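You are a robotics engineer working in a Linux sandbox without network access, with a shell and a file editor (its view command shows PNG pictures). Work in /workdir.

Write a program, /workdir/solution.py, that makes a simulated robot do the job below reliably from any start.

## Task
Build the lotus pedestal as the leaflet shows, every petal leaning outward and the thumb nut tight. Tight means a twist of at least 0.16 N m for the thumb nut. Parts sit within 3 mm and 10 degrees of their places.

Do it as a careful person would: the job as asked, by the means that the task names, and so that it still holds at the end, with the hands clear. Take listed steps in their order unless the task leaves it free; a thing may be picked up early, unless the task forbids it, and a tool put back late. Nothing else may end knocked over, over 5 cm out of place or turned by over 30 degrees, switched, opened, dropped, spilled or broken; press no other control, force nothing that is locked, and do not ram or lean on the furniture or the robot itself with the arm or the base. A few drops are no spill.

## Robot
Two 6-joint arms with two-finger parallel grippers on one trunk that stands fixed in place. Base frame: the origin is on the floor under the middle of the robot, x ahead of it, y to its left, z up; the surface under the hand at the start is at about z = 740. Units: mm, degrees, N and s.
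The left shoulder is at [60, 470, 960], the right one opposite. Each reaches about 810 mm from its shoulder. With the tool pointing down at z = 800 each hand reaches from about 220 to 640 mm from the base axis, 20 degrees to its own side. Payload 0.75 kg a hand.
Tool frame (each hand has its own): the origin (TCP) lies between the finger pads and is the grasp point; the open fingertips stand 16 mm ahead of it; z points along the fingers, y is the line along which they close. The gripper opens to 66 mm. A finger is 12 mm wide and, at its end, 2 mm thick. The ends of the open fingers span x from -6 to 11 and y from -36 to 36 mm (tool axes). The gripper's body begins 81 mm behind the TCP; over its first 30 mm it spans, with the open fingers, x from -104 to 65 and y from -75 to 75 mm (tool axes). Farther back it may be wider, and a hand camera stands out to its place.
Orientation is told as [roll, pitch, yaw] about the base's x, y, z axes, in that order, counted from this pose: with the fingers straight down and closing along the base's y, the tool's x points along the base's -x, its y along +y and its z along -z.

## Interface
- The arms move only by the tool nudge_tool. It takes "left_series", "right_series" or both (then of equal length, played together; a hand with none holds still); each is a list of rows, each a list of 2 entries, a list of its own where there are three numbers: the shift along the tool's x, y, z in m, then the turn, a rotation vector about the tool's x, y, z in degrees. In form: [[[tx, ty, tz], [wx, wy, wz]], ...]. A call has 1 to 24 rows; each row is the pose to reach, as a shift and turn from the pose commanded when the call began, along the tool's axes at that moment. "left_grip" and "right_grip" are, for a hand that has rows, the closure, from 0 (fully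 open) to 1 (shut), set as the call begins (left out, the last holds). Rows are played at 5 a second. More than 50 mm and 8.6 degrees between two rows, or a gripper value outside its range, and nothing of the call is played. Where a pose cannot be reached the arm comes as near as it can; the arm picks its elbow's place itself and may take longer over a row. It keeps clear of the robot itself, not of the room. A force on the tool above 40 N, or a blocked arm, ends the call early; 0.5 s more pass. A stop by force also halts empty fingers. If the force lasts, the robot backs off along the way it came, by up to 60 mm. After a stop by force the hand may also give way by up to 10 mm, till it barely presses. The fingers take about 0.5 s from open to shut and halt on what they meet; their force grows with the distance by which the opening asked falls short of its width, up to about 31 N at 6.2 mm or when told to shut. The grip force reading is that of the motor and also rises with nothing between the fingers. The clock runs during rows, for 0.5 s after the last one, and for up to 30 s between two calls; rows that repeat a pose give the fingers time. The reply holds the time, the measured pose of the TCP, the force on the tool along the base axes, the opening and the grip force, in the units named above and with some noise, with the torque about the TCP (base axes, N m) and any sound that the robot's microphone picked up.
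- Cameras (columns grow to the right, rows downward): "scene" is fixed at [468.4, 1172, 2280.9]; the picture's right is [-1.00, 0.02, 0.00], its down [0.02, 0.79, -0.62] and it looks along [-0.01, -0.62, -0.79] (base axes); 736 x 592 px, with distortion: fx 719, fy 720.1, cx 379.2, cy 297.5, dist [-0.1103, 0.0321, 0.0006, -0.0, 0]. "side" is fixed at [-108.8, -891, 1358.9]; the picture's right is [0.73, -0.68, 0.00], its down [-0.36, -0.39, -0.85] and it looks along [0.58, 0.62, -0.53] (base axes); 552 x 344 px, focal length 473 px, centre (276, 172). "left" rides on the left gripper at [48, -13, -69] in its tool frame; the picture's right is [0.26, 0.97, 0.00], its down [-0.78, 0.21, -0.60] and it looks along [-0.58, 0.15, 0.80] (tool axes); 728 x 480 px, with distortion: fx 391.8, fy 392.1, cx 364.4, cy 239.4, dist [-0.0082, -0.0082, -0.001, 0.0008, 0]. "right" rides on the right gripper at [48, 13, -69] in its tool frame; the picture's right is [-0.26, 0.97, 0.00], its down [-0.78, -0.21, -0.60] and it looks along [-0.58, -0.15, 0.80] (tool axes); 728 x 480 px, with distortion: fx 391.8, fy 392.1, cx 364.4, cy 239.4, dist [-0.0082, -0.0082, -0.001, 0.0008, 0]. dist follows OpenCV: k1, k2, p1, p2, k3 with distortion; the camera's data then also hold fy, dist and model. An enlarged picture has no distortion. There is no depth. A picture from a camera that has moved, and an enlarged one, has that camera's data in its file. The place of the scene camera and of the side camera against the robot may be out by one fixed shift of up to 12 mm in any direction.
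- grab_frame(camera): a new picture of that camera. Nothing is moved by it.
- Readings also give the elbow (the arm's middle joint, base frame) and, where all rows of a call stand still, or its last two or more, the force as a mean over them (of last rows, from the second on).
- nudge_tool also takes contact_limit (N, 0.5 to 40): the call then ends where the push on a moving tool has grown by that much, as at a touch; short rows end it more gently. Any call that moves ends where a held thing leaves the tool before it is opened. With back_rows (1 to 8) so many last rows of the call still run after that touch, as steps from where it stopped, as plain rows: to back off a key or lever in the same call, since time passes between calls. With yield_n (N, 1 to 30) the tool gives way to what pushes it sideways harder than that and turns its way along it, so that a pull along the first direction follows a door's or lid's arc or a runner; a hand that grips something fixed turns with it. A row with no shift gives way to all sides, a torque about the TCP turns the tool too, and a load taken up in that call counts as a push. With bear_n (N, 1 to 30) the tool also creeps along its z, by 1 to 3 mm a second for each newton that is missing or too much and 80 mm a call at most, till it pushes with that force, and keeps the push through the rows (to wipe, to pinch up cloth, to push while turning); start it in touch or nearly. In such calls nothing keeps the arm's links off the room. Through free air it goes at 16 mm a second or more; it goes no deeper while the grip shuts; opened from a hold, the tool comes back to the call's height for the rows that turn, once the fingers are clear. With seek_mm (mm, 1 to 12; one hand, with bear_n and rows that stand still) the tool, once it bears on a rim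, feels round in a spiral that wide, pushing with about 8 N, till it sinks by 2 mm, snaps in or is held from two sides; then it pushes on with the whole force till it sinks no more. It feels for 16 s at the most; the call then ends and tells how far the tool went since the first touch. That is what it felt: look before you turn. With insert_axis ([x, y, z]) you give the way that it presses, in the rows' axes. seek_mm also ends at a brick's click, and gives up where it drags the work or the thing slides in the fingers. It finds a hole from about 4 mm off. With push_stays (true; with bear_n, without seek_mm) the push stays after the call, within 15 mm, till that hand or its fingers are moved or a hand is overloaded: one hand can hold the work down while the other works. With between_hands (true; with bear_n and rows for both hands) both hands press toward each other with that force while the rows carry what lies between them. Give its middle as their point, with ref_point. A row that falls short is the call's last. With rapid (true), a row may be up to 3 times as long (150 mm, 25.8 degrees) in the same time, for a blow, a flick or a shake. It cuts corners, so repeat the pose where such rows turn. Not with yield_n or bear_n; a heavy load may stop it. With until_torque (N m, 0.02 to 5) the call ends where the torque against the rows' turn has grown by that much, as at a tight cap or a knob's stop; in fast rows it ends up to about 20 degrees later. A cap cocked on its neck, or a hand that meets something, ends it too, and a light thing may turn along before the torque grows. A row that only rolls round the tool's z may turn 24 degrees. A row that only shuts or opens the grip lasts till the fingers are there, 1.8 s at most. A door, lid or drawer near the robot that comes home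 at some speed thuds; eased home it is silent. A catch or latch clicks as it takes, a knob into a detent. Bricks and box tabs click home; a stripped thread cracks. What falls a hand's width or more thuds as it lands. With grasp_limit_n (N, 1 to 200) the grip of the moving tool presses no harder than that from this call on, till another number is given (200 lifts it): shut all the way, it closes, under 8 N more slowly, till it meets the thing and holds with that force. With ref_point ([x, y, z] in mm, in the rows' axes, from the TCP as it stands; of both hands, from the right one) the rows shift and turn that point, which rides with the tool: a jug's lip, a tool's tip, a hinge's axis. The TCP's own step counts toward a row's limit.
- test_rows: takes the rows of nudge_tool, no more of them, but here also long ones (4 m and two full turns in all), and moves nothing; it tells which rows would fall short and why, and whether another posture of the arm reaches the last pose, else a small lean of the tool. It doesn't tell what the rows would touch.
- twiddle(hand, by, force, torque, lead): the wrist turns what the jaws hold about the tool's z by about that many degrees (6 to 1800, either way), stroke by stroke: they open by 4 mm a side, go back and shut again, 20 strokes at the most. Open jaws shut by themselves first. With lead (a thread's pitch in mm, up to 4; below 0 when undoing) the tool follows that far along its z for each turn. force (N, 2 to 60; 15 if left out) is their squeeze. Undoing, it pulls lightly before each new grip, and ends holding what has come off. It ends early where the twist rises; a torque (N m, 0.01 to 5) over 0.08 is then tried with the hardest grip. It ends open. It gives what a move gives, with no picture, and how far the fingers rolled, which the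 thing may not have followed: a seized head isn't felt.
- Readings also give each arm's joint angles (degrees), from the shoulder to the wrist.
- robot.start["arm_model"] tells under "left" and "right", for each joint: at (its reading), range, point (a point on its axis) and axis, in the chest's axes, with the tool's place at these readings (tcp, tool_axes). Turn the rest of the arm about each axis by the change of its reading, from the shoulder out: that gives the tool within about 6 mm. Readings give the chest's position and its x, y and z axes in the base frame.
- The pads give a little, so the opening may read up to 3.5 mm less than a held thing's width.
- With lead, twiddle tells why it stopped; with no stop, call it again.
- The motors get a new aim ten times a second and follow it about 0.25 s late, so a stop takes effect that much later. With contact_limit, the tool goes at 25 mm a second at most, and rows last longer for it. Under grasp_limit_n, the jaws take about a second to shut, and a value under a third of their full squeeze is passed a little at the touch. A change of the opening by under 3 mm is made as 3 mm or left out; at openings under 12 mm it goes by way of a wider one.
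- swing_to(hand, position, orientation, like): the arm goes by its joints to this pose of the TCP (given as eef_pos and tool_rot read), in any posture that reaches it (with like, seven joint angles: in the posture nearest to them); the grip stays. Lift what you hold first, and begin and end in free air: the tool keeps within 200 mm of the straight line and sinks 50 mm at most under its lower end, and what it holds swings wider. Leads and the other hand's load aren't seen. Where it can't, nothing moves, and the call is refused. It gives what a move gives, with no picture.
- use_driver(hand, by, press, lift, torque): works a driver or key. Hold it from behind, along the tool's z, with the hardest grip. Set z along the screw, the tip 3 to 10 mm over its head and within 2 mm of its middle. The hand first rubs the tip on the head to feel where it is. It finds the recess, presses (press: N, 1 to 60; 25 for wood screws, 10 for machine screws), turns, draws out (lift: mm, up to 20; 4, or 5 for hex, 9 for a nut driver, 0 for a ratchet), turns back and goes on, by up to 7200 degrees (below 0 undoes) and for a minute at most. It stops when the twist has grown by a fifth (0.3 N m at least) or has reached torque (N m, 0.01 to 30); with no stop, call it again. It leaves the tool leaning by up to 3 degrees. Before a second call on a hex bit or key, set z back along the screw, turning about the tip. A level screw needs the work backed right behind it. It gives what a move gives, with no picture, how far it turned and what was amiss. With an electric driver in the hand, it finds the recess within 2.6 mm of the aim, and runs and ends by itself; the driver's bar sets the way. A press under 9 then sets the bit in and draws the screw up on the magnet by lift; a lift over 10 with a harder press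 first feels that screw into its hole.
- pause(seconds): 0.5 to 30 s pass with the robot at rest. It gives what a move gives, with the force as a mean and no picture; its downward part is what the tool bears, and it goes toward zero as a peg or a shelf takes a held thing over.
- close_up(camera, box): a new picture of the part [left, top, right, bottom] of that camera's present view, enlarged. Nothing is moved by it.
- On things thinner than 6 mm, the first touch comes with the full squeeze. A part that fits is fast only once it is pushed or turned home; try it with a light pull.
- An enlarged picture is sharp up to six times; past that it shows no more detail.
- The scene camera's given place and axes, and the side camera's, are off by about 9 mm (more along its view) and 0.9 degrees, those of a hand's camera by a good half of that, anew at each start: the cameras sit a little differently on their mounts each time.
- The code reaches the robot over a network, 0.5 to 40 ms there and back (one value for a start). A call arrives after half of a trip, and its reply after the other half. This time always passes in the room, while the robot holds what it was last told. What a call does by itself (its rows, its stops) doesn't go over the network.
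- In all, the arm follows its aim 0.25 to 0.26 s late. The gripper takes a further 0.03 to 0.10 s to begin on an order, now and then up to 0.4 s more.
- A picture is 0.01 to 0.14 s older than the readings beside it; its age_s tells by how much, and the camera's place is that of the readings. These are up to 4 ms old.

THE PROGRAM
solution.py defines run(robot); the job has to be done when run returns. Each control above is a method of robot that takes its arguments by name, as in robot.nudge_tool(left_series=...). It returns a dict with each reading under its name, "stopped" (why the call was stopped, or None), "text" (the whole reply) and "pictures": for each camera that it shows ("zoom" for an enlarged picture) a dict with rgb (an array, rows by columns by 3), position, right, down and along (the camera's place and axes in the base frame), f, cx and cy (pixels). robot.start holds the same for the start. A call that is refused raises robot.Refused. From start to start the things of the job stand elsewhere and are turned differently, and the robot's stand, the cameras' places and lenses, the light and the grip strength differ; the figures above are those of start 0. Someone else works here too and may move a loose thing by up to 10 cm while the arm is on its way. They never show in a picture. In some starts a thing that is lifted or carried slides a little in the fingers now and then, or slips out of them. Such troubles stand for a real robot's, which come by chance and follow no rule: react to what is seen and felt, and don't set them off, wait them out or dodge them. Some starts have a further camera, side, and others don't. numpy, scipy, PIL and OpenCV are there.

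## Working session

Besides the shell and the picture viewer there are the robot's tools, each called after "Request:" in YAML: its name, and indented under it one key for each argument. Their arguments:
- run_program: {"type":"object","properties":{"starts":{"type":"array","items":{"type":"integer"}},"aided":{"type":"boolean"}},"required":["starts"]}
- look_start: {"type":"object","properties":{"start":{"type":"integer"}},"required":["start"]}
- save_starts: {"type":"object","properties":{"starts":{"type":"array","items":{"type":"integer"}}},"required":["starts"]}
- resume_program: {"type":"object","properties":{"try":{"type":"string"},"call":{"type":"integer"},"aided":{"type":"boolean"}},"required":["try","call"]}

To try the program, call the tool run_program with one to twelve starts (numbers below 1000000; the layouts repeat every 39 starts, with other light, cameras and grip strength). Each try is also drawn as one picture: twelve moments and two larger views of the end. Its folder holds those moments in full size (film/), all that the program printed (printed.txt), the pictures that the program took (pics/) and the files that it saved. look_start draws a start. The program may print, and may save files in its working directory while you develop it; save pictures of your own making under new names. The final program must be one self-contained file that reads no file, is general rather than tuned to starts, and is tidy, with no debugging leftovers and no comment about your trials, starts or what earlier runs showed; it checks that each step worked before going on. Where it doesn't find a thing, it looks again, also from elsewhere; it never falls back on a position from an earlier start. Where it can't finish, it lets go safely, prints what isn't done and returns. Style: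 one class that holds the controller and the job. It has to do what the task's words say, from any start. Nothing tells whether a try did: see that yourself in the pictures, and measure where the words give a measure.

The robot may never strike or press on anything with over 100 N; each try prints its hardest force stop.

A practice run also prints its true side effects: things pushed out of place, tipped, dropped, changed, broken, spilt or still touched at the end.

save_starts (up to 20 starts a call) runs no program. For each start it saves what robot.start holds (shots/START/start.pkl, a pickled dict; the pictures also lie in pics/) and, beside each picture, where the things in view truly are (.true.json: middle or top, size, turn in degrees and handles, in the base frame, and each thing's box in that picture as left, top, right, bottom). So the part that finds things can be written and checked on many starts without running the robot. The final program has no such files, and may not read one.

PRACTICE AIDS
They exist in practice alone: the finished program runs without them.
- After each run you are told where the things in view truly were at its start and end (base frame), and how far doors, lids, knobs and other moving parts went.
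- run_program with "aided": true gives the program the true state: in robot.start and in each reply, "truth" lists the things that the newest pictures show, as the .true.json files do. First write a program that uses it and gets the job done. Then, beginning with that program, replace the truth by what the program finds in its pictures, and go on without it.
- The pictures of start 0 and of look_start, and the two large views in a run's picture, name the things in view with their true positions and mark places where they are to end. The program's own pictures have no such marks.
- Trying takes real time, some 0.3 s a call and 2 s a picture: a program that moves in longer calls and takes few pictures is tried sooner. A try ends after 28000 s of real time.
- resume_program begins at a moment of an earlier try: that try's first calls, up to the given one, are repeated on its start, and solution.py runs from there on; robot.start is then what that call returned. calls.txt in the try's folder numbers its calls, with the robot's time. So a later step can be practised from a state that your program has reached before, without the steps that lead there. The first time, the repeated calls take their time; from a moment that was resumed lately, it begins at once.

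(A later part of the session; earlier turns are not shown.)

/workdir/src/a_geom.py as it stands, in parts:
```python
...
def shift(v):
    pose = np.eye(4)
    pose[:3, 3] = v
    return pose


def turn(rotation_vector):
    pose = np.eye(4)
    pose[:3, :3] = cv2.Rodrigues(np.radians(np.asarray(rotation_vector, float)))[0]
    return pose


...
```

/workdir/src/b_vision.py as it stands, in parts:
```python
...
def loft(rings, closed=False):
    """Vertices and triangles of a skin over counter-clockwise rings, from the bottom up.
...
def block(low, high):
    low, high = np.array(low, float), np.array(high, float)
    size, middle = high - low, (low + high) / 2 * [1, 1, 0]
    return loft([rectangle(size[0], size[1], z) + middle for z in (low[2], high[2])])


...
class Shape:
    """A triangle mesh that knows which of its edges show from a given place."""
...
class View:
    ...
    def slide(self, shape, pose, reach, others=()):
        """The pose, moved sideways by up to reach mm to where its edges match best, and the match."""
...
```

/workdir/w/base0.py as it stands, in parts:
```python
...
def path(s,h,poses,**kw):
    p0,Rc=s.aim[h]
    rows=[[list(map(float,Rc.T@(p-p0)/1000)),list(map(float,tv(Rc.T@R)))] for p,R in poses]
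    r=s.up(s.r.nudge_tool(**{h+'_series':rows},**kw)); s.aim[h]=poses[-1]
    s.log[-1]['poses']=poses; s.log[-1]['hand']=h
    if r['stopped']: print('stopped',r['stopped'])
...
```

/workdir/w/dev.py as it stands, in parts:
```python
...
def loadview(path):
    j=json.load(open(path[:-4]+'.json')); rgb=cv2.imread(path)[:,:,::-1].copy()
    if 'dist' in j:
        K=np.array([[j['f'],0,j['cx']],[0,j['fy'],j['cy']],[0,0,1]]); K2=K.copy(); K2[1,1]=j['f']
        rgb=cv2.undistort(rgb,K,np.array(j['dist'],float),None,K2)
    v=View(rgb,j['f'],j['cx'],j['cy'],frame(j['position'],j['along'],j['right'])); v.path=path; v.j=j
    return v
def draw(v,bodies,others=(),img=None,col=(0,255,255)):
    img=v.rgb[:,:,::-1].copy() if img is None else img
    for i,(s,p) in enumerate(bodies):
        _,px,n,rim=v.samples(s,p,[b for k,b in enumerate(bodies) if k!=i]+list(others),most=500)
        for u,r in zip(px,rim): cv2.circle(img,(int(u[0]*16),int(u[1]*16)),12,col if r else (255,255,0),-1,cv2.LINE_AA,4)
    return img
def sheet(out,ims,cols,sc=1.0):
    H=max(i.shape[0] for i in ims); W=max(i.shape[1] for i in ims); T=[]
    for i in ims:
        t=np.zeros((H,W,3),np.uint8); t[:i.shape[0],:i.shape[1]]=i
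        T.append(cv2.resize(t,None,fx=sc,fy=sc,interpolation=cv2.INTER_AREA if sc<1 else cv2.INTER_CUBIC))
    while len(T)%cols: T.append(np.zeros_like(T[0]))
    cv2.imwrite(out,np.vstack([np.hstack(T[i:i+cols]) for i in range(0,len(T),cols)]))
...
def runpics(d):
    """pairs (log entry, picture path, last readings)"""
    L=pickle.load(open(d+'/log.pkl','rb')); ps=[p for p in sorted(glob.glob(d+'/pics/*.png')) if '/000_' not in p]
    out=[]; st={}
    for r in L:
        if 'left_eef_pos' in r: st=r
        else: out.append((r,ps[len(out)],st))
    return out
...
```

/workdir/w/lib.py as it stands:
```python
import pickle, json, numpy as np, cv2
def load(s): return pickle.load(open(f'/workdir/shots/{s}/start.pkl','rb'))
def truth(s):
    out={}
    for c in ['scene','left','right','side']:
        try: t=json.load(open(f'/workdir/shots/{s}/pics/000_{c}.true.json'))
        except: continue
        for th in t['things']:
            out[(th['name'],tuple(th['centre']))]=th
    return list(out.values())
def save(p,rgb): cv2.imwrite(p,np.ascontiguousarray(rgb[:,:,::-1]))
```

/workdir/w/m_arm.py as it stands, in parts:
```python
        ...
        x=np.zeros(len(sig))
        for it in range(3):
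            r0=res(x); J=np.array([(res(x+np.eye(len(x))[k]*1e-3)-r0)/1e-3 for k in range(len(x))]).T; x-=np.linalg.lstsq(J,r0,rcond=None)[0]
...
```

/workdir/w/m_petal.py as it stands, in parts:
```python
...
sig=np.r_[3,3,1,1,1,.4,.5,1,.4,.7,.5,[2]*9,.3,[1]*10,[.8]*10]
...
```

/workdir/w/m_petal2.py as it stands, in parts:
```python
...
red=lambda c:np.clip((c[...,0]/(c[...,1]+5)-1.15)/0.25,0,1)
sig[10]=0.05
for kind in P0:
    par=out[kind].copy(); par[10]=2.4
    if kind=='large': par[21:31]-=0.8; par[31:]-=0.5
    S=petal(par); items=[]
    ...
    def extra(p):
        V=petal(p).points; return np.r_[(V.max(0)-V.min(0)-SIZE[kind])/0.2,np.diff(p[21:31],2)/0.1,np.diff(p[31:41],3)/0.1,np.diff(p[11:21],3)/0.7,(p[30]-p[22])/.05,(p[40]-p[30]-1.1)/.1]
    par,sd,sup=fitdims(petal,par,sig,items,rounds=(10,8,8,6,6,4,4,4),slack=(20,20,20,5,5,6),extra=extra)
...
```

View /workdir/w/a.png

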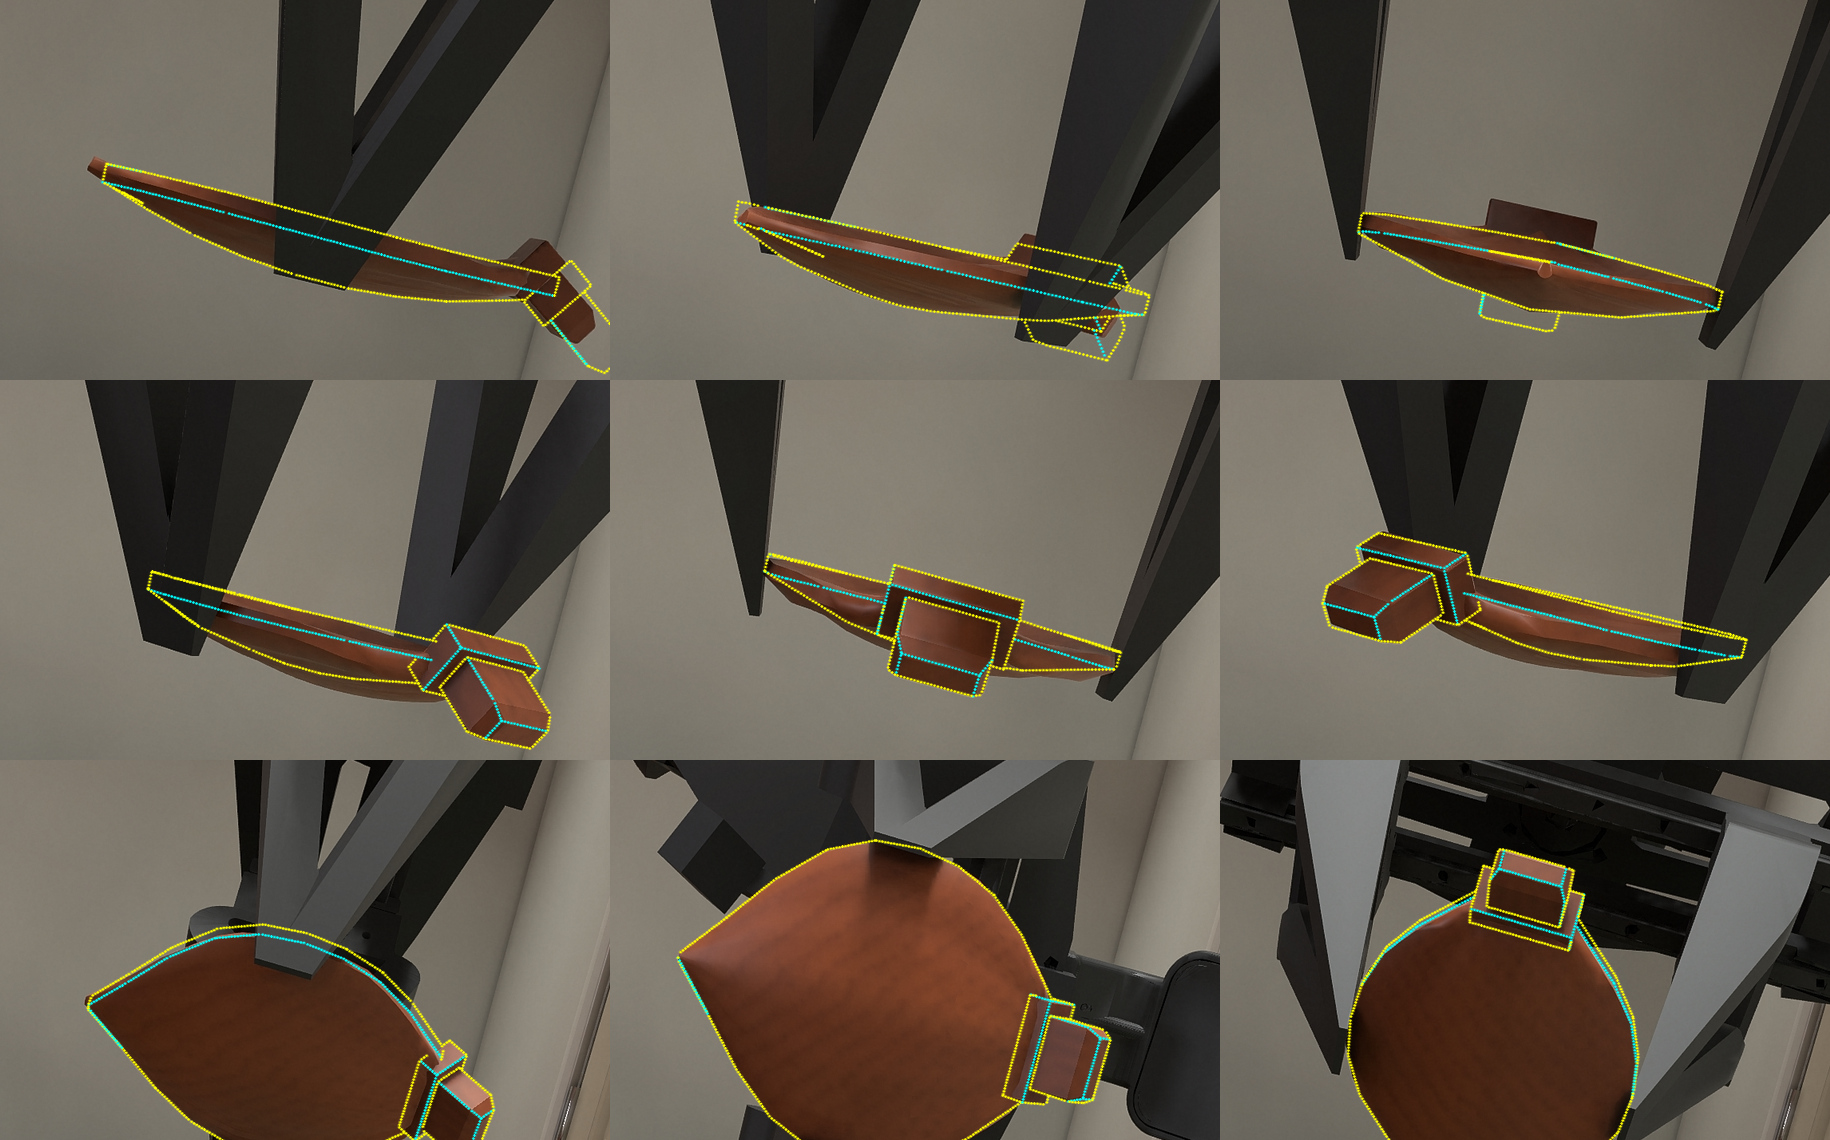

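```bash
cd /workdir && python3 - <<'E'
s=open('w/m_petal2.py').read()
s=s.replace("""    if kind=='large': par[21:31]-=0.8; par[31:]-=0.5""","""    par[0]={'large':33,'small':29.7}[kind]; par[2]=8.4; par[21:31]=[2,3,3,3,3,3,3,3,3,3]; par[31:]=3+np.array([1.2,3,4,4.6,4.8,4.6,4.1,3.3,2.3,1.1])*(1 if kind=='large' else .85)""")
s=s.replace("np.diff(p[21:31],2)/0.1","np.diff(p[22:31],2)/0.1").replace("sig[10]=0.05","sig[10]=0.05; sig[31:]=0.25")
s=s.replace("for it in","for it in")
open('w/m_petal2.py','w').write(s)
E
python3 w/m_petal2.py
```

```text
large
[33.06 64.84  8.22 17.9   4.28  5.78 12.9  10.54  1.12  2.33  2.52]
[ 9.27 18.13 23.08 26.07 27.22 26.6  23.26 16.6   8.25  0.39]
[2.56 2.87 2.56 2.58 2.64 2.66 2.67 2.82 2.88 2.8 ]
[4.37 5.61 6.61 7.39 7.92 8.12 7.86 7.06 5.74 3.93]
[0.85 0.65 0.74 0.75 0.68 0.79 0.65 0.51 0.42 0.48 0.6  0.69 0.63 0.61 0.78 0.7  0.79]
[42.89 54.44 68.33]
small
[29.42 52.97  8.1  15.93  4.34  5.74 10.89 10.57  1.42  2.41  2.48]
[ 6.86 11.95 15.09 17.01 17.85 17.43 15.32 11.07  5.58  0.52]
[3.63 3.22 3.26 3.28 3.28 3.26 3.24 3.24 3.22 3.19]
[4.12 5.46 6.37 6.9  7.05 6.9  6.48 5.87 5.11 4.22]
[0.78 0.79 0.73 0.73 0.72]
[33.93 35.71 60.12]
```

View /workdir/w/a.png

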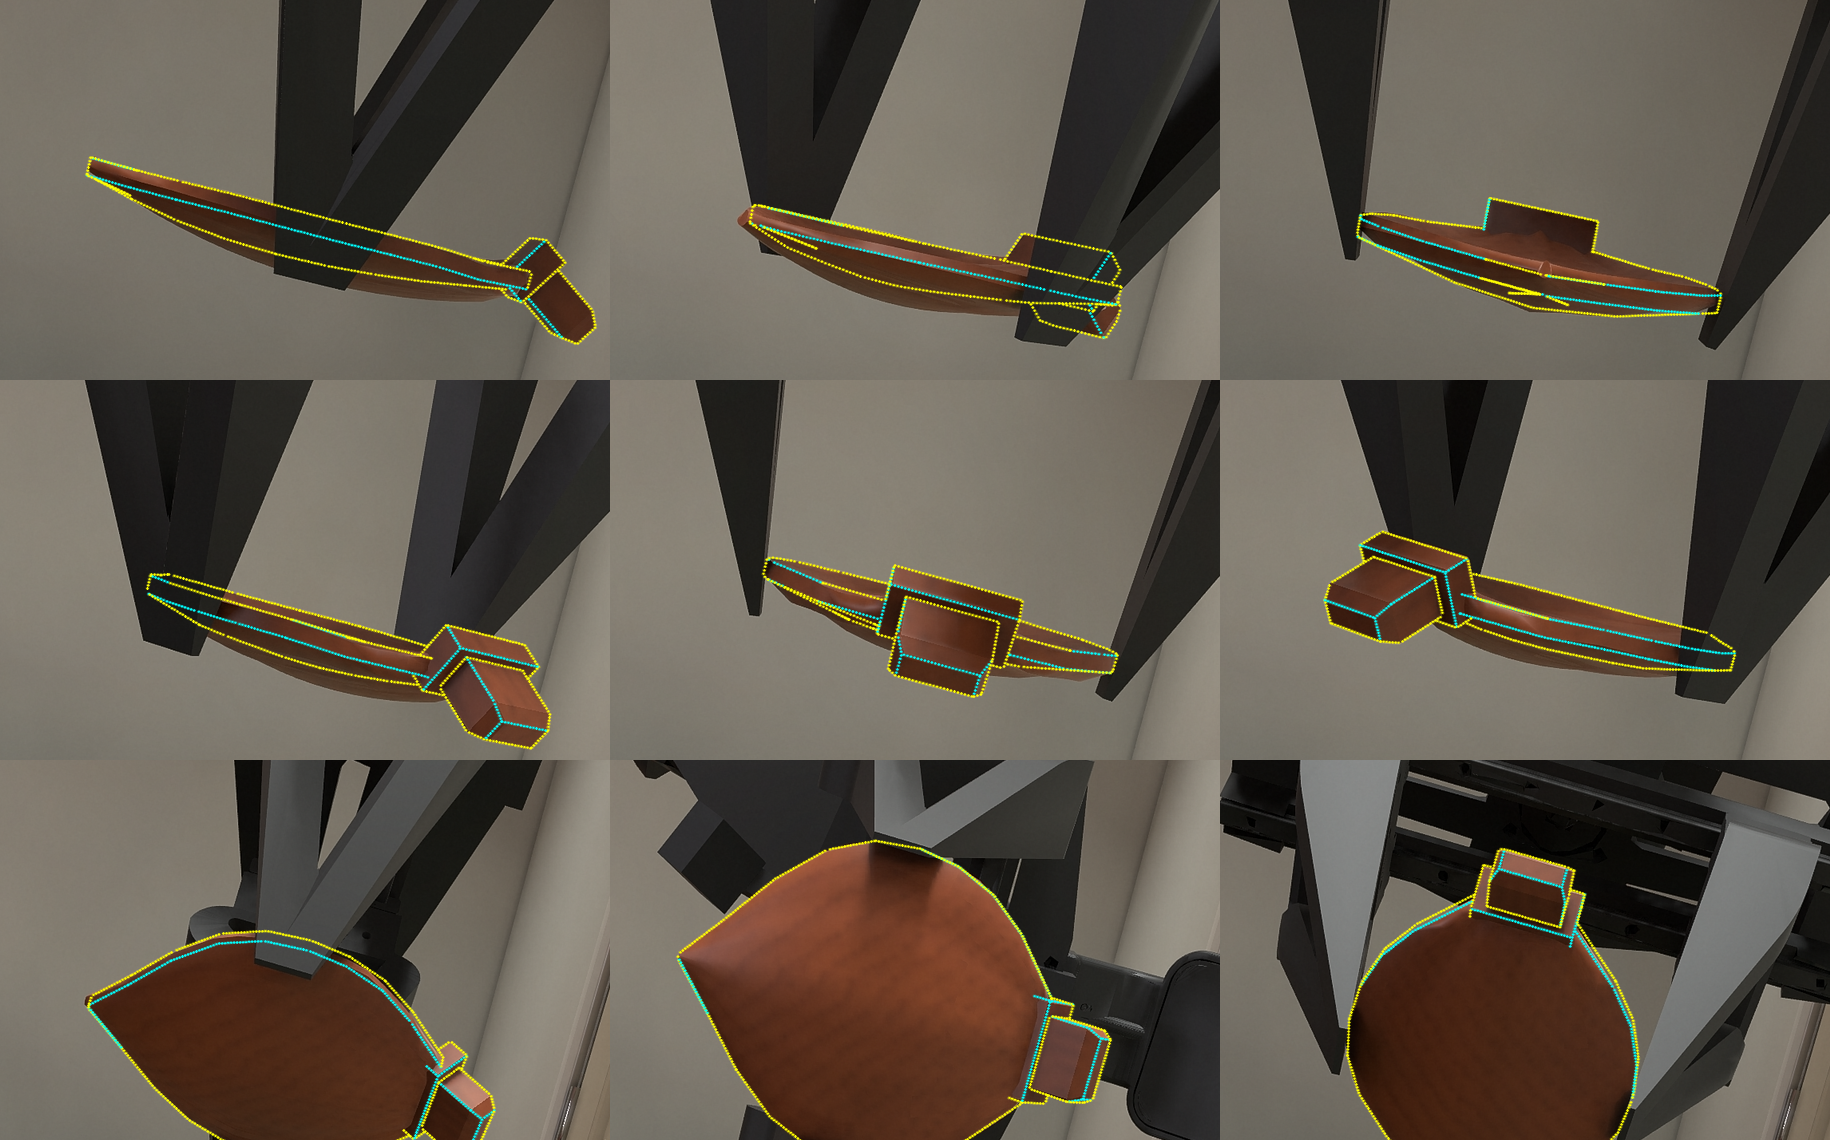

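```bash
cd /workdir && python3 - <<'E'
s=open('w/m_petal2.py').read()
s=s.replace("par[21:31]=[2,3,3,3,3,3,3,3,3,3]; par[31:]=3+np.array([1.2,3,4,4.6,4.8,4.6,4.1,3.3,2.3,1.1])*(1 if kind=='large' else .85)","par[21:31]=[2,3.3,3.6,3.7,3.7,3.6,3.5,3.3,3.1,2.9]; par[31:]=3+np.array([1.5,4.5,6,6.8,7,6.6,5.6,4.3,2.8,.9])*(1 if kind=='large' else .8)")
s=s.replace("sig[31:]=0.25","sig[31:]=0.5").replace("np.diff(p[22:31],2)/0.1","np.diff(p[22:31],2)/0.2").replace("(p[30]-p[22])/.05,","(p[0]-{'large':33,'small':29.5}[kind])/.05,").replace("np.diff(p[31:41],3)/0.1","np.diff(p[32:41],3)/0.15")
open('w/m_petal2.py','w').write(s)
E
python3 w/m_petal2.py; python3 - <<'E'
import cv2,numpy as np
T=[(255*(cv2.imread(f'/workdir/runs/008_start11/pics/{n}.png')/255.)**0.5).astype(np.uint8) for n in ('013_zoom','018_zoom','029_left','034_left')]
cv2.imwrite('/workdir/w/b.png',cv2.resize(np.vstack([np.hstack(T[:2]),np.hstack(T[2:])]),None,fx=1.3,fy=1.3,interpolation=cv2.INTER_CUBIC))
E
```

```text
large
[33.02 64.84  8.2  17.98  4.29  5.76 12.96 10.58  1.15  2.4   2.43]
[ 9.25 18.12 23.11 26.11 27.27 26.72 23.48 16.9   8.61  0.65]
[2.54 3.15 2.75 2.83 2.85 2.84 2.86 3.12 3.04 2.71]
[ 4.8   8.13  9.27 10.03 10.4  10.22  9.38  7.92  5.99  3.74]
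[0.85 0.64 0.72 0.76 0.67 0.77 0.67 0.62 0.43 0.5  0.38 0.73 0.66 0.62 0.77 0.71 0.78]
[42.73 54.54 68.45]
small
[29.51 53.02  8.1  15.94  4.35  5.7  10.9  10.55  1.41  2.43  2.46]
[ 6.84 11.97 15.11 17.03 17.86 17.44 15.34 11.09  5.6   0.5 ]
[3.49 3.44 3.37 3.33 3.28 3.21 3.19 3.19 3.12 3.01]
[4.2  6.74 7.76 8.34 8.47 8.19 7.55 6.63 5.47 4.09]
[0.79 0.78 0.74 0.74 0.73]
[33.86 35.72 60.19]
```

View /workdir/w/b.png

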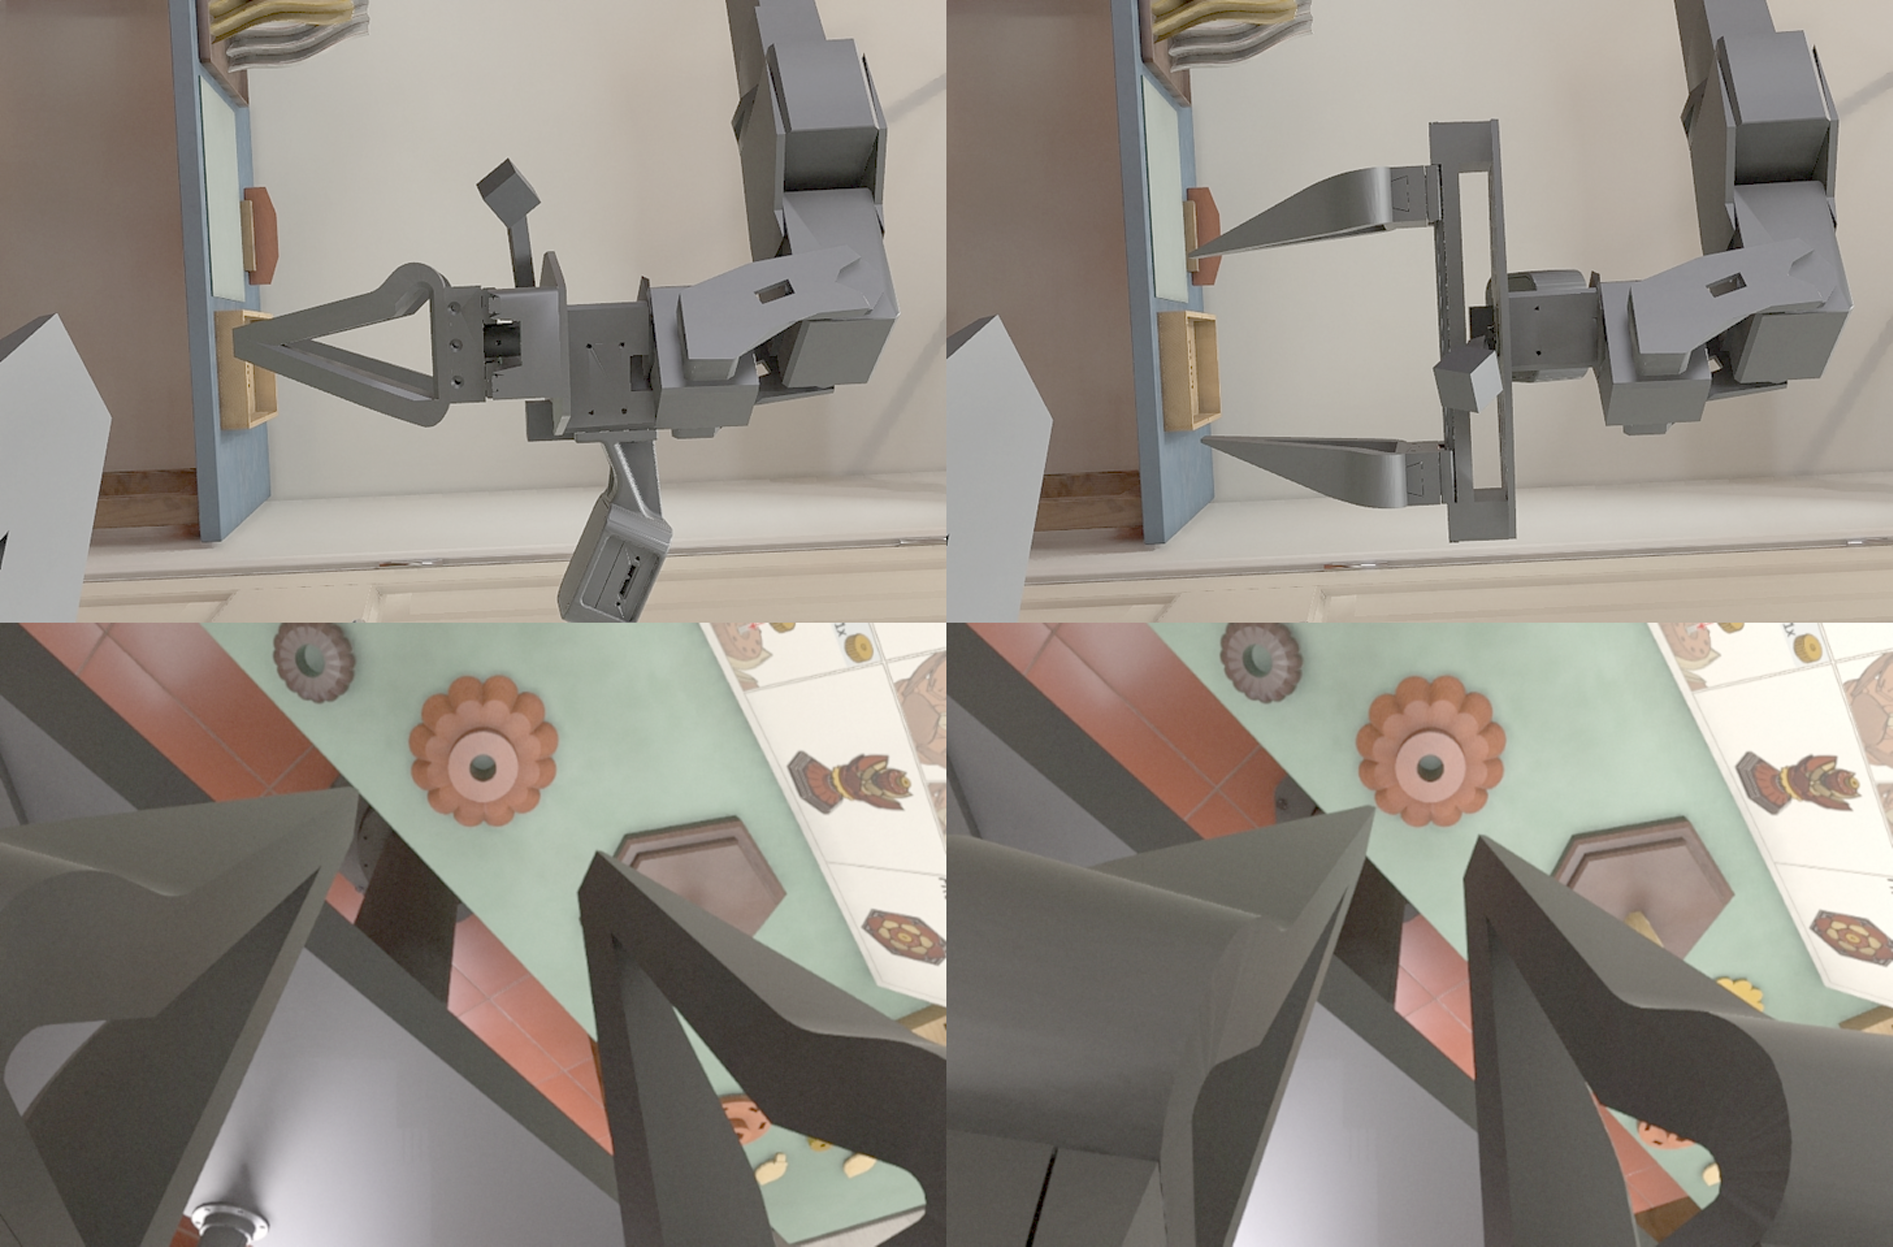

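```bash
cd /workdir && cat > w/m_finger.py <<'E'
exec(open('/workdir/w/dev.py').read())
def rpy(r): return turn(Z*r[2])@turn(Y*r[1])@turn(X*r[0])@np.diag([-1.,1,-1,1])
def fingers(p,w):
    out=[]
    for side in (1,-1):
        rings=[]
        for z,x0,x1,y0,y1 in p.reshape(-1,5):
            a,b=sorted((side*(w/2+y0),side*(w/2+y1))); rings.append([[x0,a,z],[x1,a,z],[x1,b,z],[x0,b,z]])
        out.append(loft(rings))
    return out
BODY=[((-18,-75,-108),(20,75,-81)),((-30,-20,-145),(14,20,-100)),((-104,-21,-140),(-55,21,-95)),((-60,-15,-145),(-30,15,-118)),((-30,-25,-215),(22,25,-145))]
def gripper(p,w,s): return Shape(*fingers(p,w),*[block(a,b) for a,b in BODY],block((42,s*13-11,-88),(65,s*13+11,-66)),crease=200)
P=np.array([[-81,-18,20,4,24],[-62,-26,28,4,24],[-47,-25,33,3.5,23],[-33,-18,22,3,17],[16,-1,11,0,2.3]],float).ravel()
items=[]
for r,p,st in runpics('/workdir/runs/008_start11'):
    v=loadview(p); tool=shift(st['left_eef_pos'])@rpy(st['left_tool_rot']); print(p[-12:],st['left_width'])
    if 'right' in p: continue
    items.append([v,tool,st['left_width'],'zoom' in p])
ims=[]
for it in items:
    v,tool,w,z=it
    S=gripper(P,w,-1) if z else Shape(*fingers(P,w),crease=200)
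    if z:
        P1,sc=v.slide(S,tool,25); f=v.fit(S,P1,[20,20,20,5,5,5],reaches=(20,16,8,6)); it[1]=f.pose
    img=(255*(v.rgb[:,:,::-1]/255.)**0.6).astype(np.uint8).copy()
    ims.append(draw(v,[(S,it[1])],img=img))
sheet('/workdir/w/a.png',ims,3,0.88)
E
python3 w/m_finger.py
```

```text
12_right.png 66.0
013_zoom.png 66.0
17_right.png 66.0
018_zoom.png 66.0
22_right.png 66.0
023_zoom.png 66.0
26_right.png 66.0
027_zoom.png 66.0
029_left.png 46.1
032_left.png 33.1
034_left.png 19.9
036_left.png 10.1
038_left.png 0.0
```

View /workdir/w/a.png

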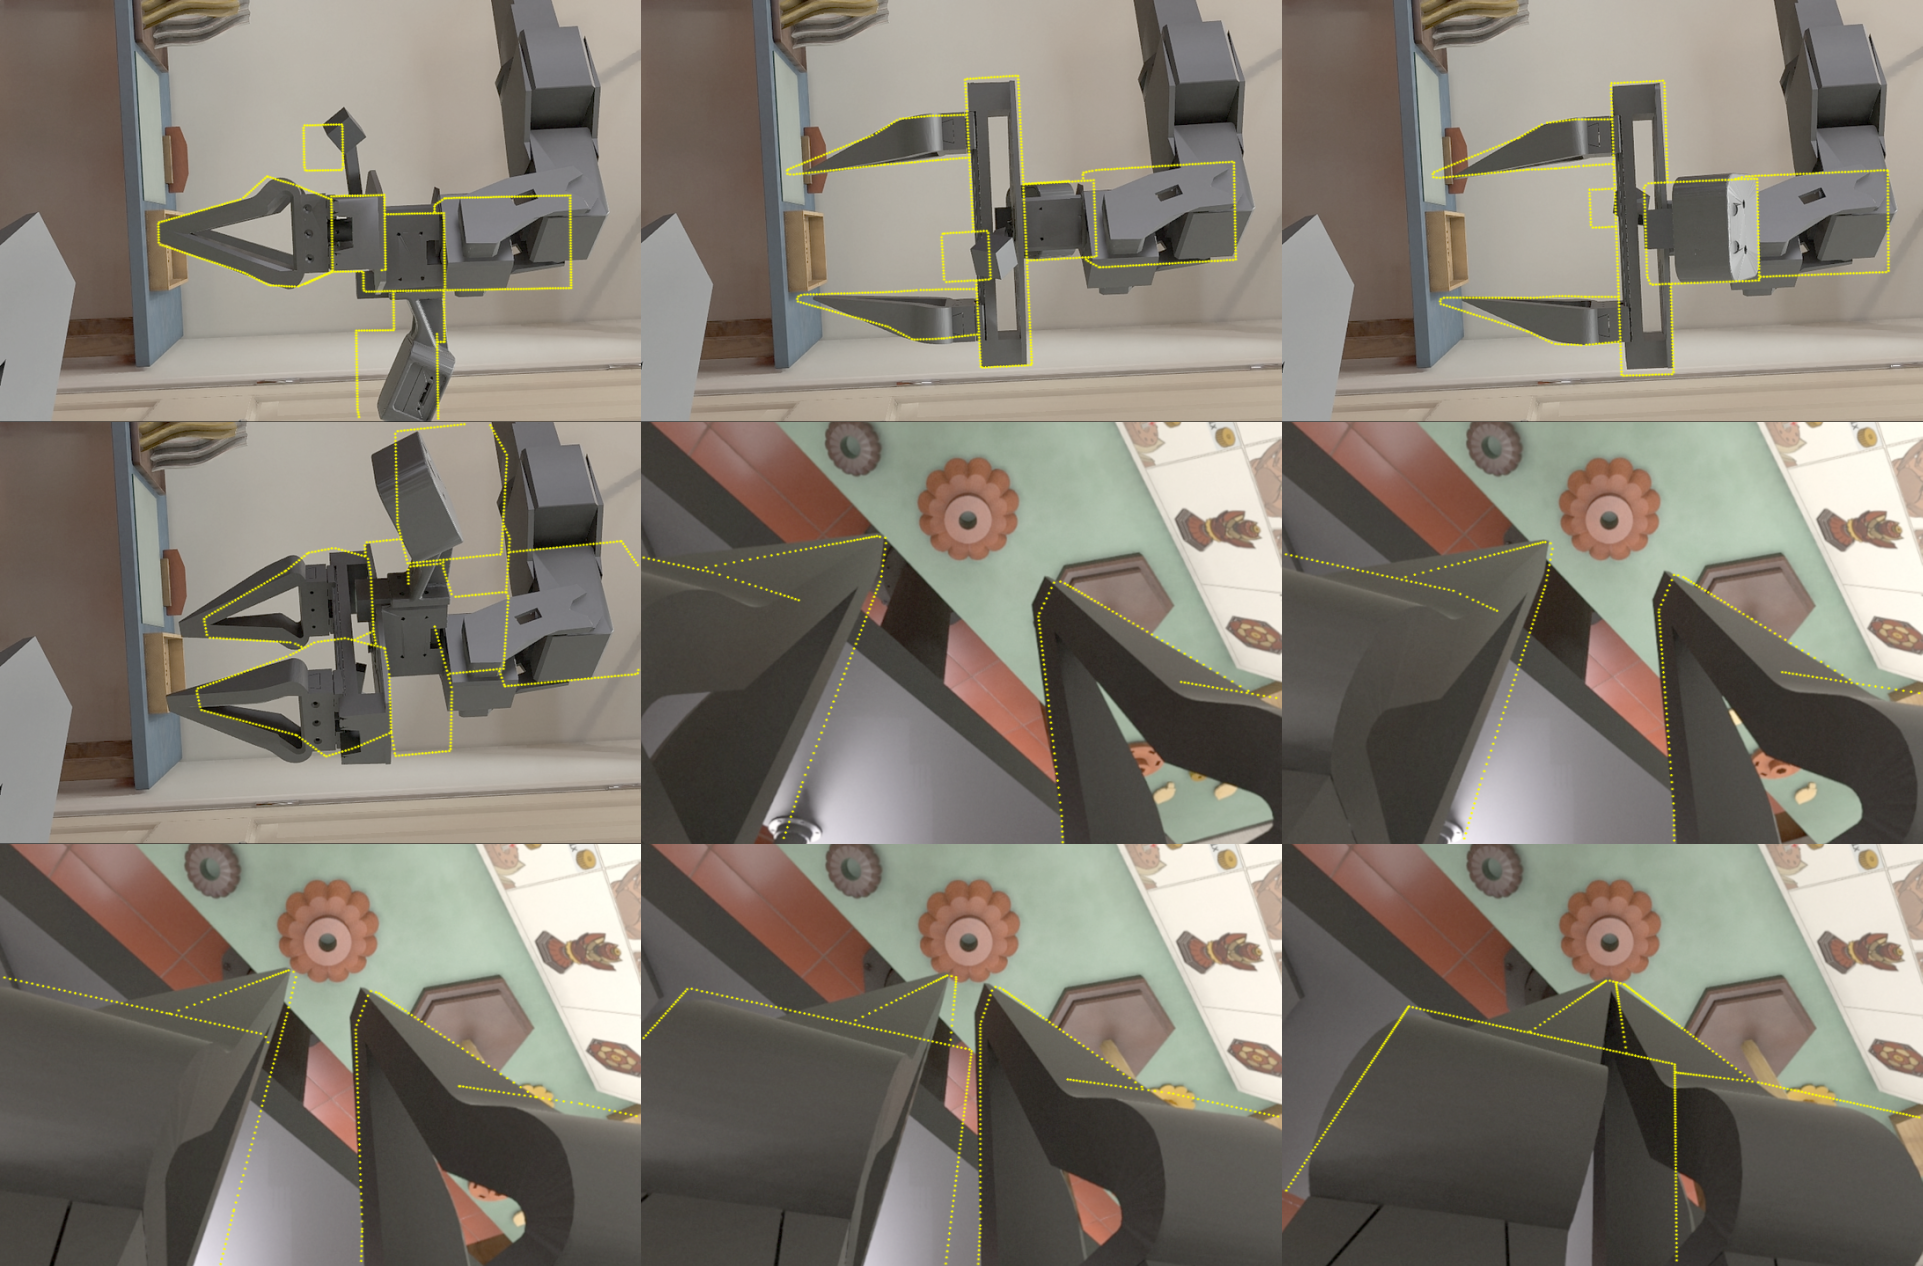

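```bash
cd /workdir
cat > w/t.py <<'E'
import sys; sys.path.insert(0,'/workdir/w')
from lib import *
C=[];P=[]
for s in range(39):
    r=load(s); C.append(r['chest position']+[truth(s)[0]['centre'][2] if truth(s)[0]['name']=='pedestal base' else 844]); P.append(r['left_eef_pos']+r['right_eef_pos']+[r['pictures']['left']['f'],r['pictures']['left']['cx'],r['pictures']['left']['cy']])
print(np.min(C,0),np.max(C,0)); print(np.min(P,0),np.max(P,0))
r=load(3); print(r['arm_model']['left']); print({k:v for k,v in r['pictures']['left'].items() if k!='rgb'}); print(r['text'][:1500])
print([r['pictures'][h]['rgb'].shape for h in ('left','right') for r in map(load,range(0,39,6))])
E
python3 w/t.py
```

```text
[-2.000e-01 -1.000e-01  9.597e+02  8.440e+02] [2.000e-01 3.000e-01 9.602e+02 8.440e+02]
[ 262.2   33.   962.1  268.2 -348.4  964.3  391.8  364.4  239.4] [ 439.1  291.6 1094.2  461.7  -69.6 1095.5  391.8  364.4  239.4]
{'at': [51.91, 17.29, 0.01, 80.57, 0.08, 82.92, 51.83], 'range': [[-175.0, 175.0], [-104.0, 70.0], [0.0, 0.0], [2.0, 178.0], [-175.0, 175.0], [-105.0, 126.0], [-175.0, 175.0]], 'point': [[60.0, 470.0, -48.0], [60.0, 470.0, 0.0], [60.0, 470.0, 0.0], [150.1, 355.1, 268.7], [272.3, 199.1, 241.4], [333.4, 121.2, 227.7], [332.4, 122.2, 123.0]], 'axis': [[0.0, 0.0, -1.0], [0.7871, 0.6169, 0.0], [0.0, 0.0, 0.0], [0.7871, 0.6169, 0.0], [-0.6111, 0.7797, 0.1368], [0.787, 0.617, -0.0013], [0.0095, -0.01, 0.9999]], 'slides': [False, False, False, False, False, False, False], 'tcp': [331.6, 123.2, 28.0], 'tool_axes': [[-1.0, 0.0004, 0.0087], [0.0004, 1.0, 0.01], [-0.0087, 0.01, -0.9999]]}
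{'position': array([ 284.5,  109.5, 1056.5]), 'right': array([-0.2567,  0.9664,  0.0131]), 'down': array([0.7805, 0.1993, 0.5926]), 'along': array([ 0.57  ,  0.1623, -0.8055]), 'f': 391.8, 'cx': 364.4, 'cy': 239.4, 'fy': 392.1, 'dist': array([-0.0082, -0.0082, -0.001 ,  0.0008,  0.    ]), 'model': 'radial', 'age_s': 0.041}
time_s: 0.0
left_eef_pos: [331.5, 123.2, 987.9]
left_tool_rot: [0.6, 0.5, 0.0]
left_ft_force: [0.8, 0.5, -0.1]
left_moment: [-0.01, 0.01, -0.02]
left_width: 65.9
left_grip_force: 0.0
left_joint angles: [51.9, 17.3, 0.0, 80.6, 0.1, 82.9, 51.8]
left_elbow: [150.1, 355.0, 1228.9]
right_eef_pos: [326.4, -136.8, 1006.3]
right_tool_rot: [-0.5, 0.4, 0.0]
right_ft_force: [0.6, 0.8, 0.2]
right_moment: [-0.01, 0.0, 0.04]
right_width: 65.9
right_grip_force: 0.2
right_joint angles: [51.3, 14.0, 0.0, 81.8, 0.1, 84.8, 51.3]
right_elbow: [141.9, -367.9, 1237.0]
chest position: [-0.1, 0.0, 960.0]
chest axes: [[1.0, 0.0, 0.0], [0.0, 1.0, 0.0], [0.0, 0.0, 1.0]]
[(480, 728, 3), (480, 728, 3), (480, 728, 3), (480, 728, 3), (480, 728, 3), (480, 728, 3), (480, 728, 3), (480, 728, 3), (480, 728, 3), (480, 728, 3), (480, 728, 3), (480, 728, 3), (480, 728, 3), (480, 728, 3)]
```

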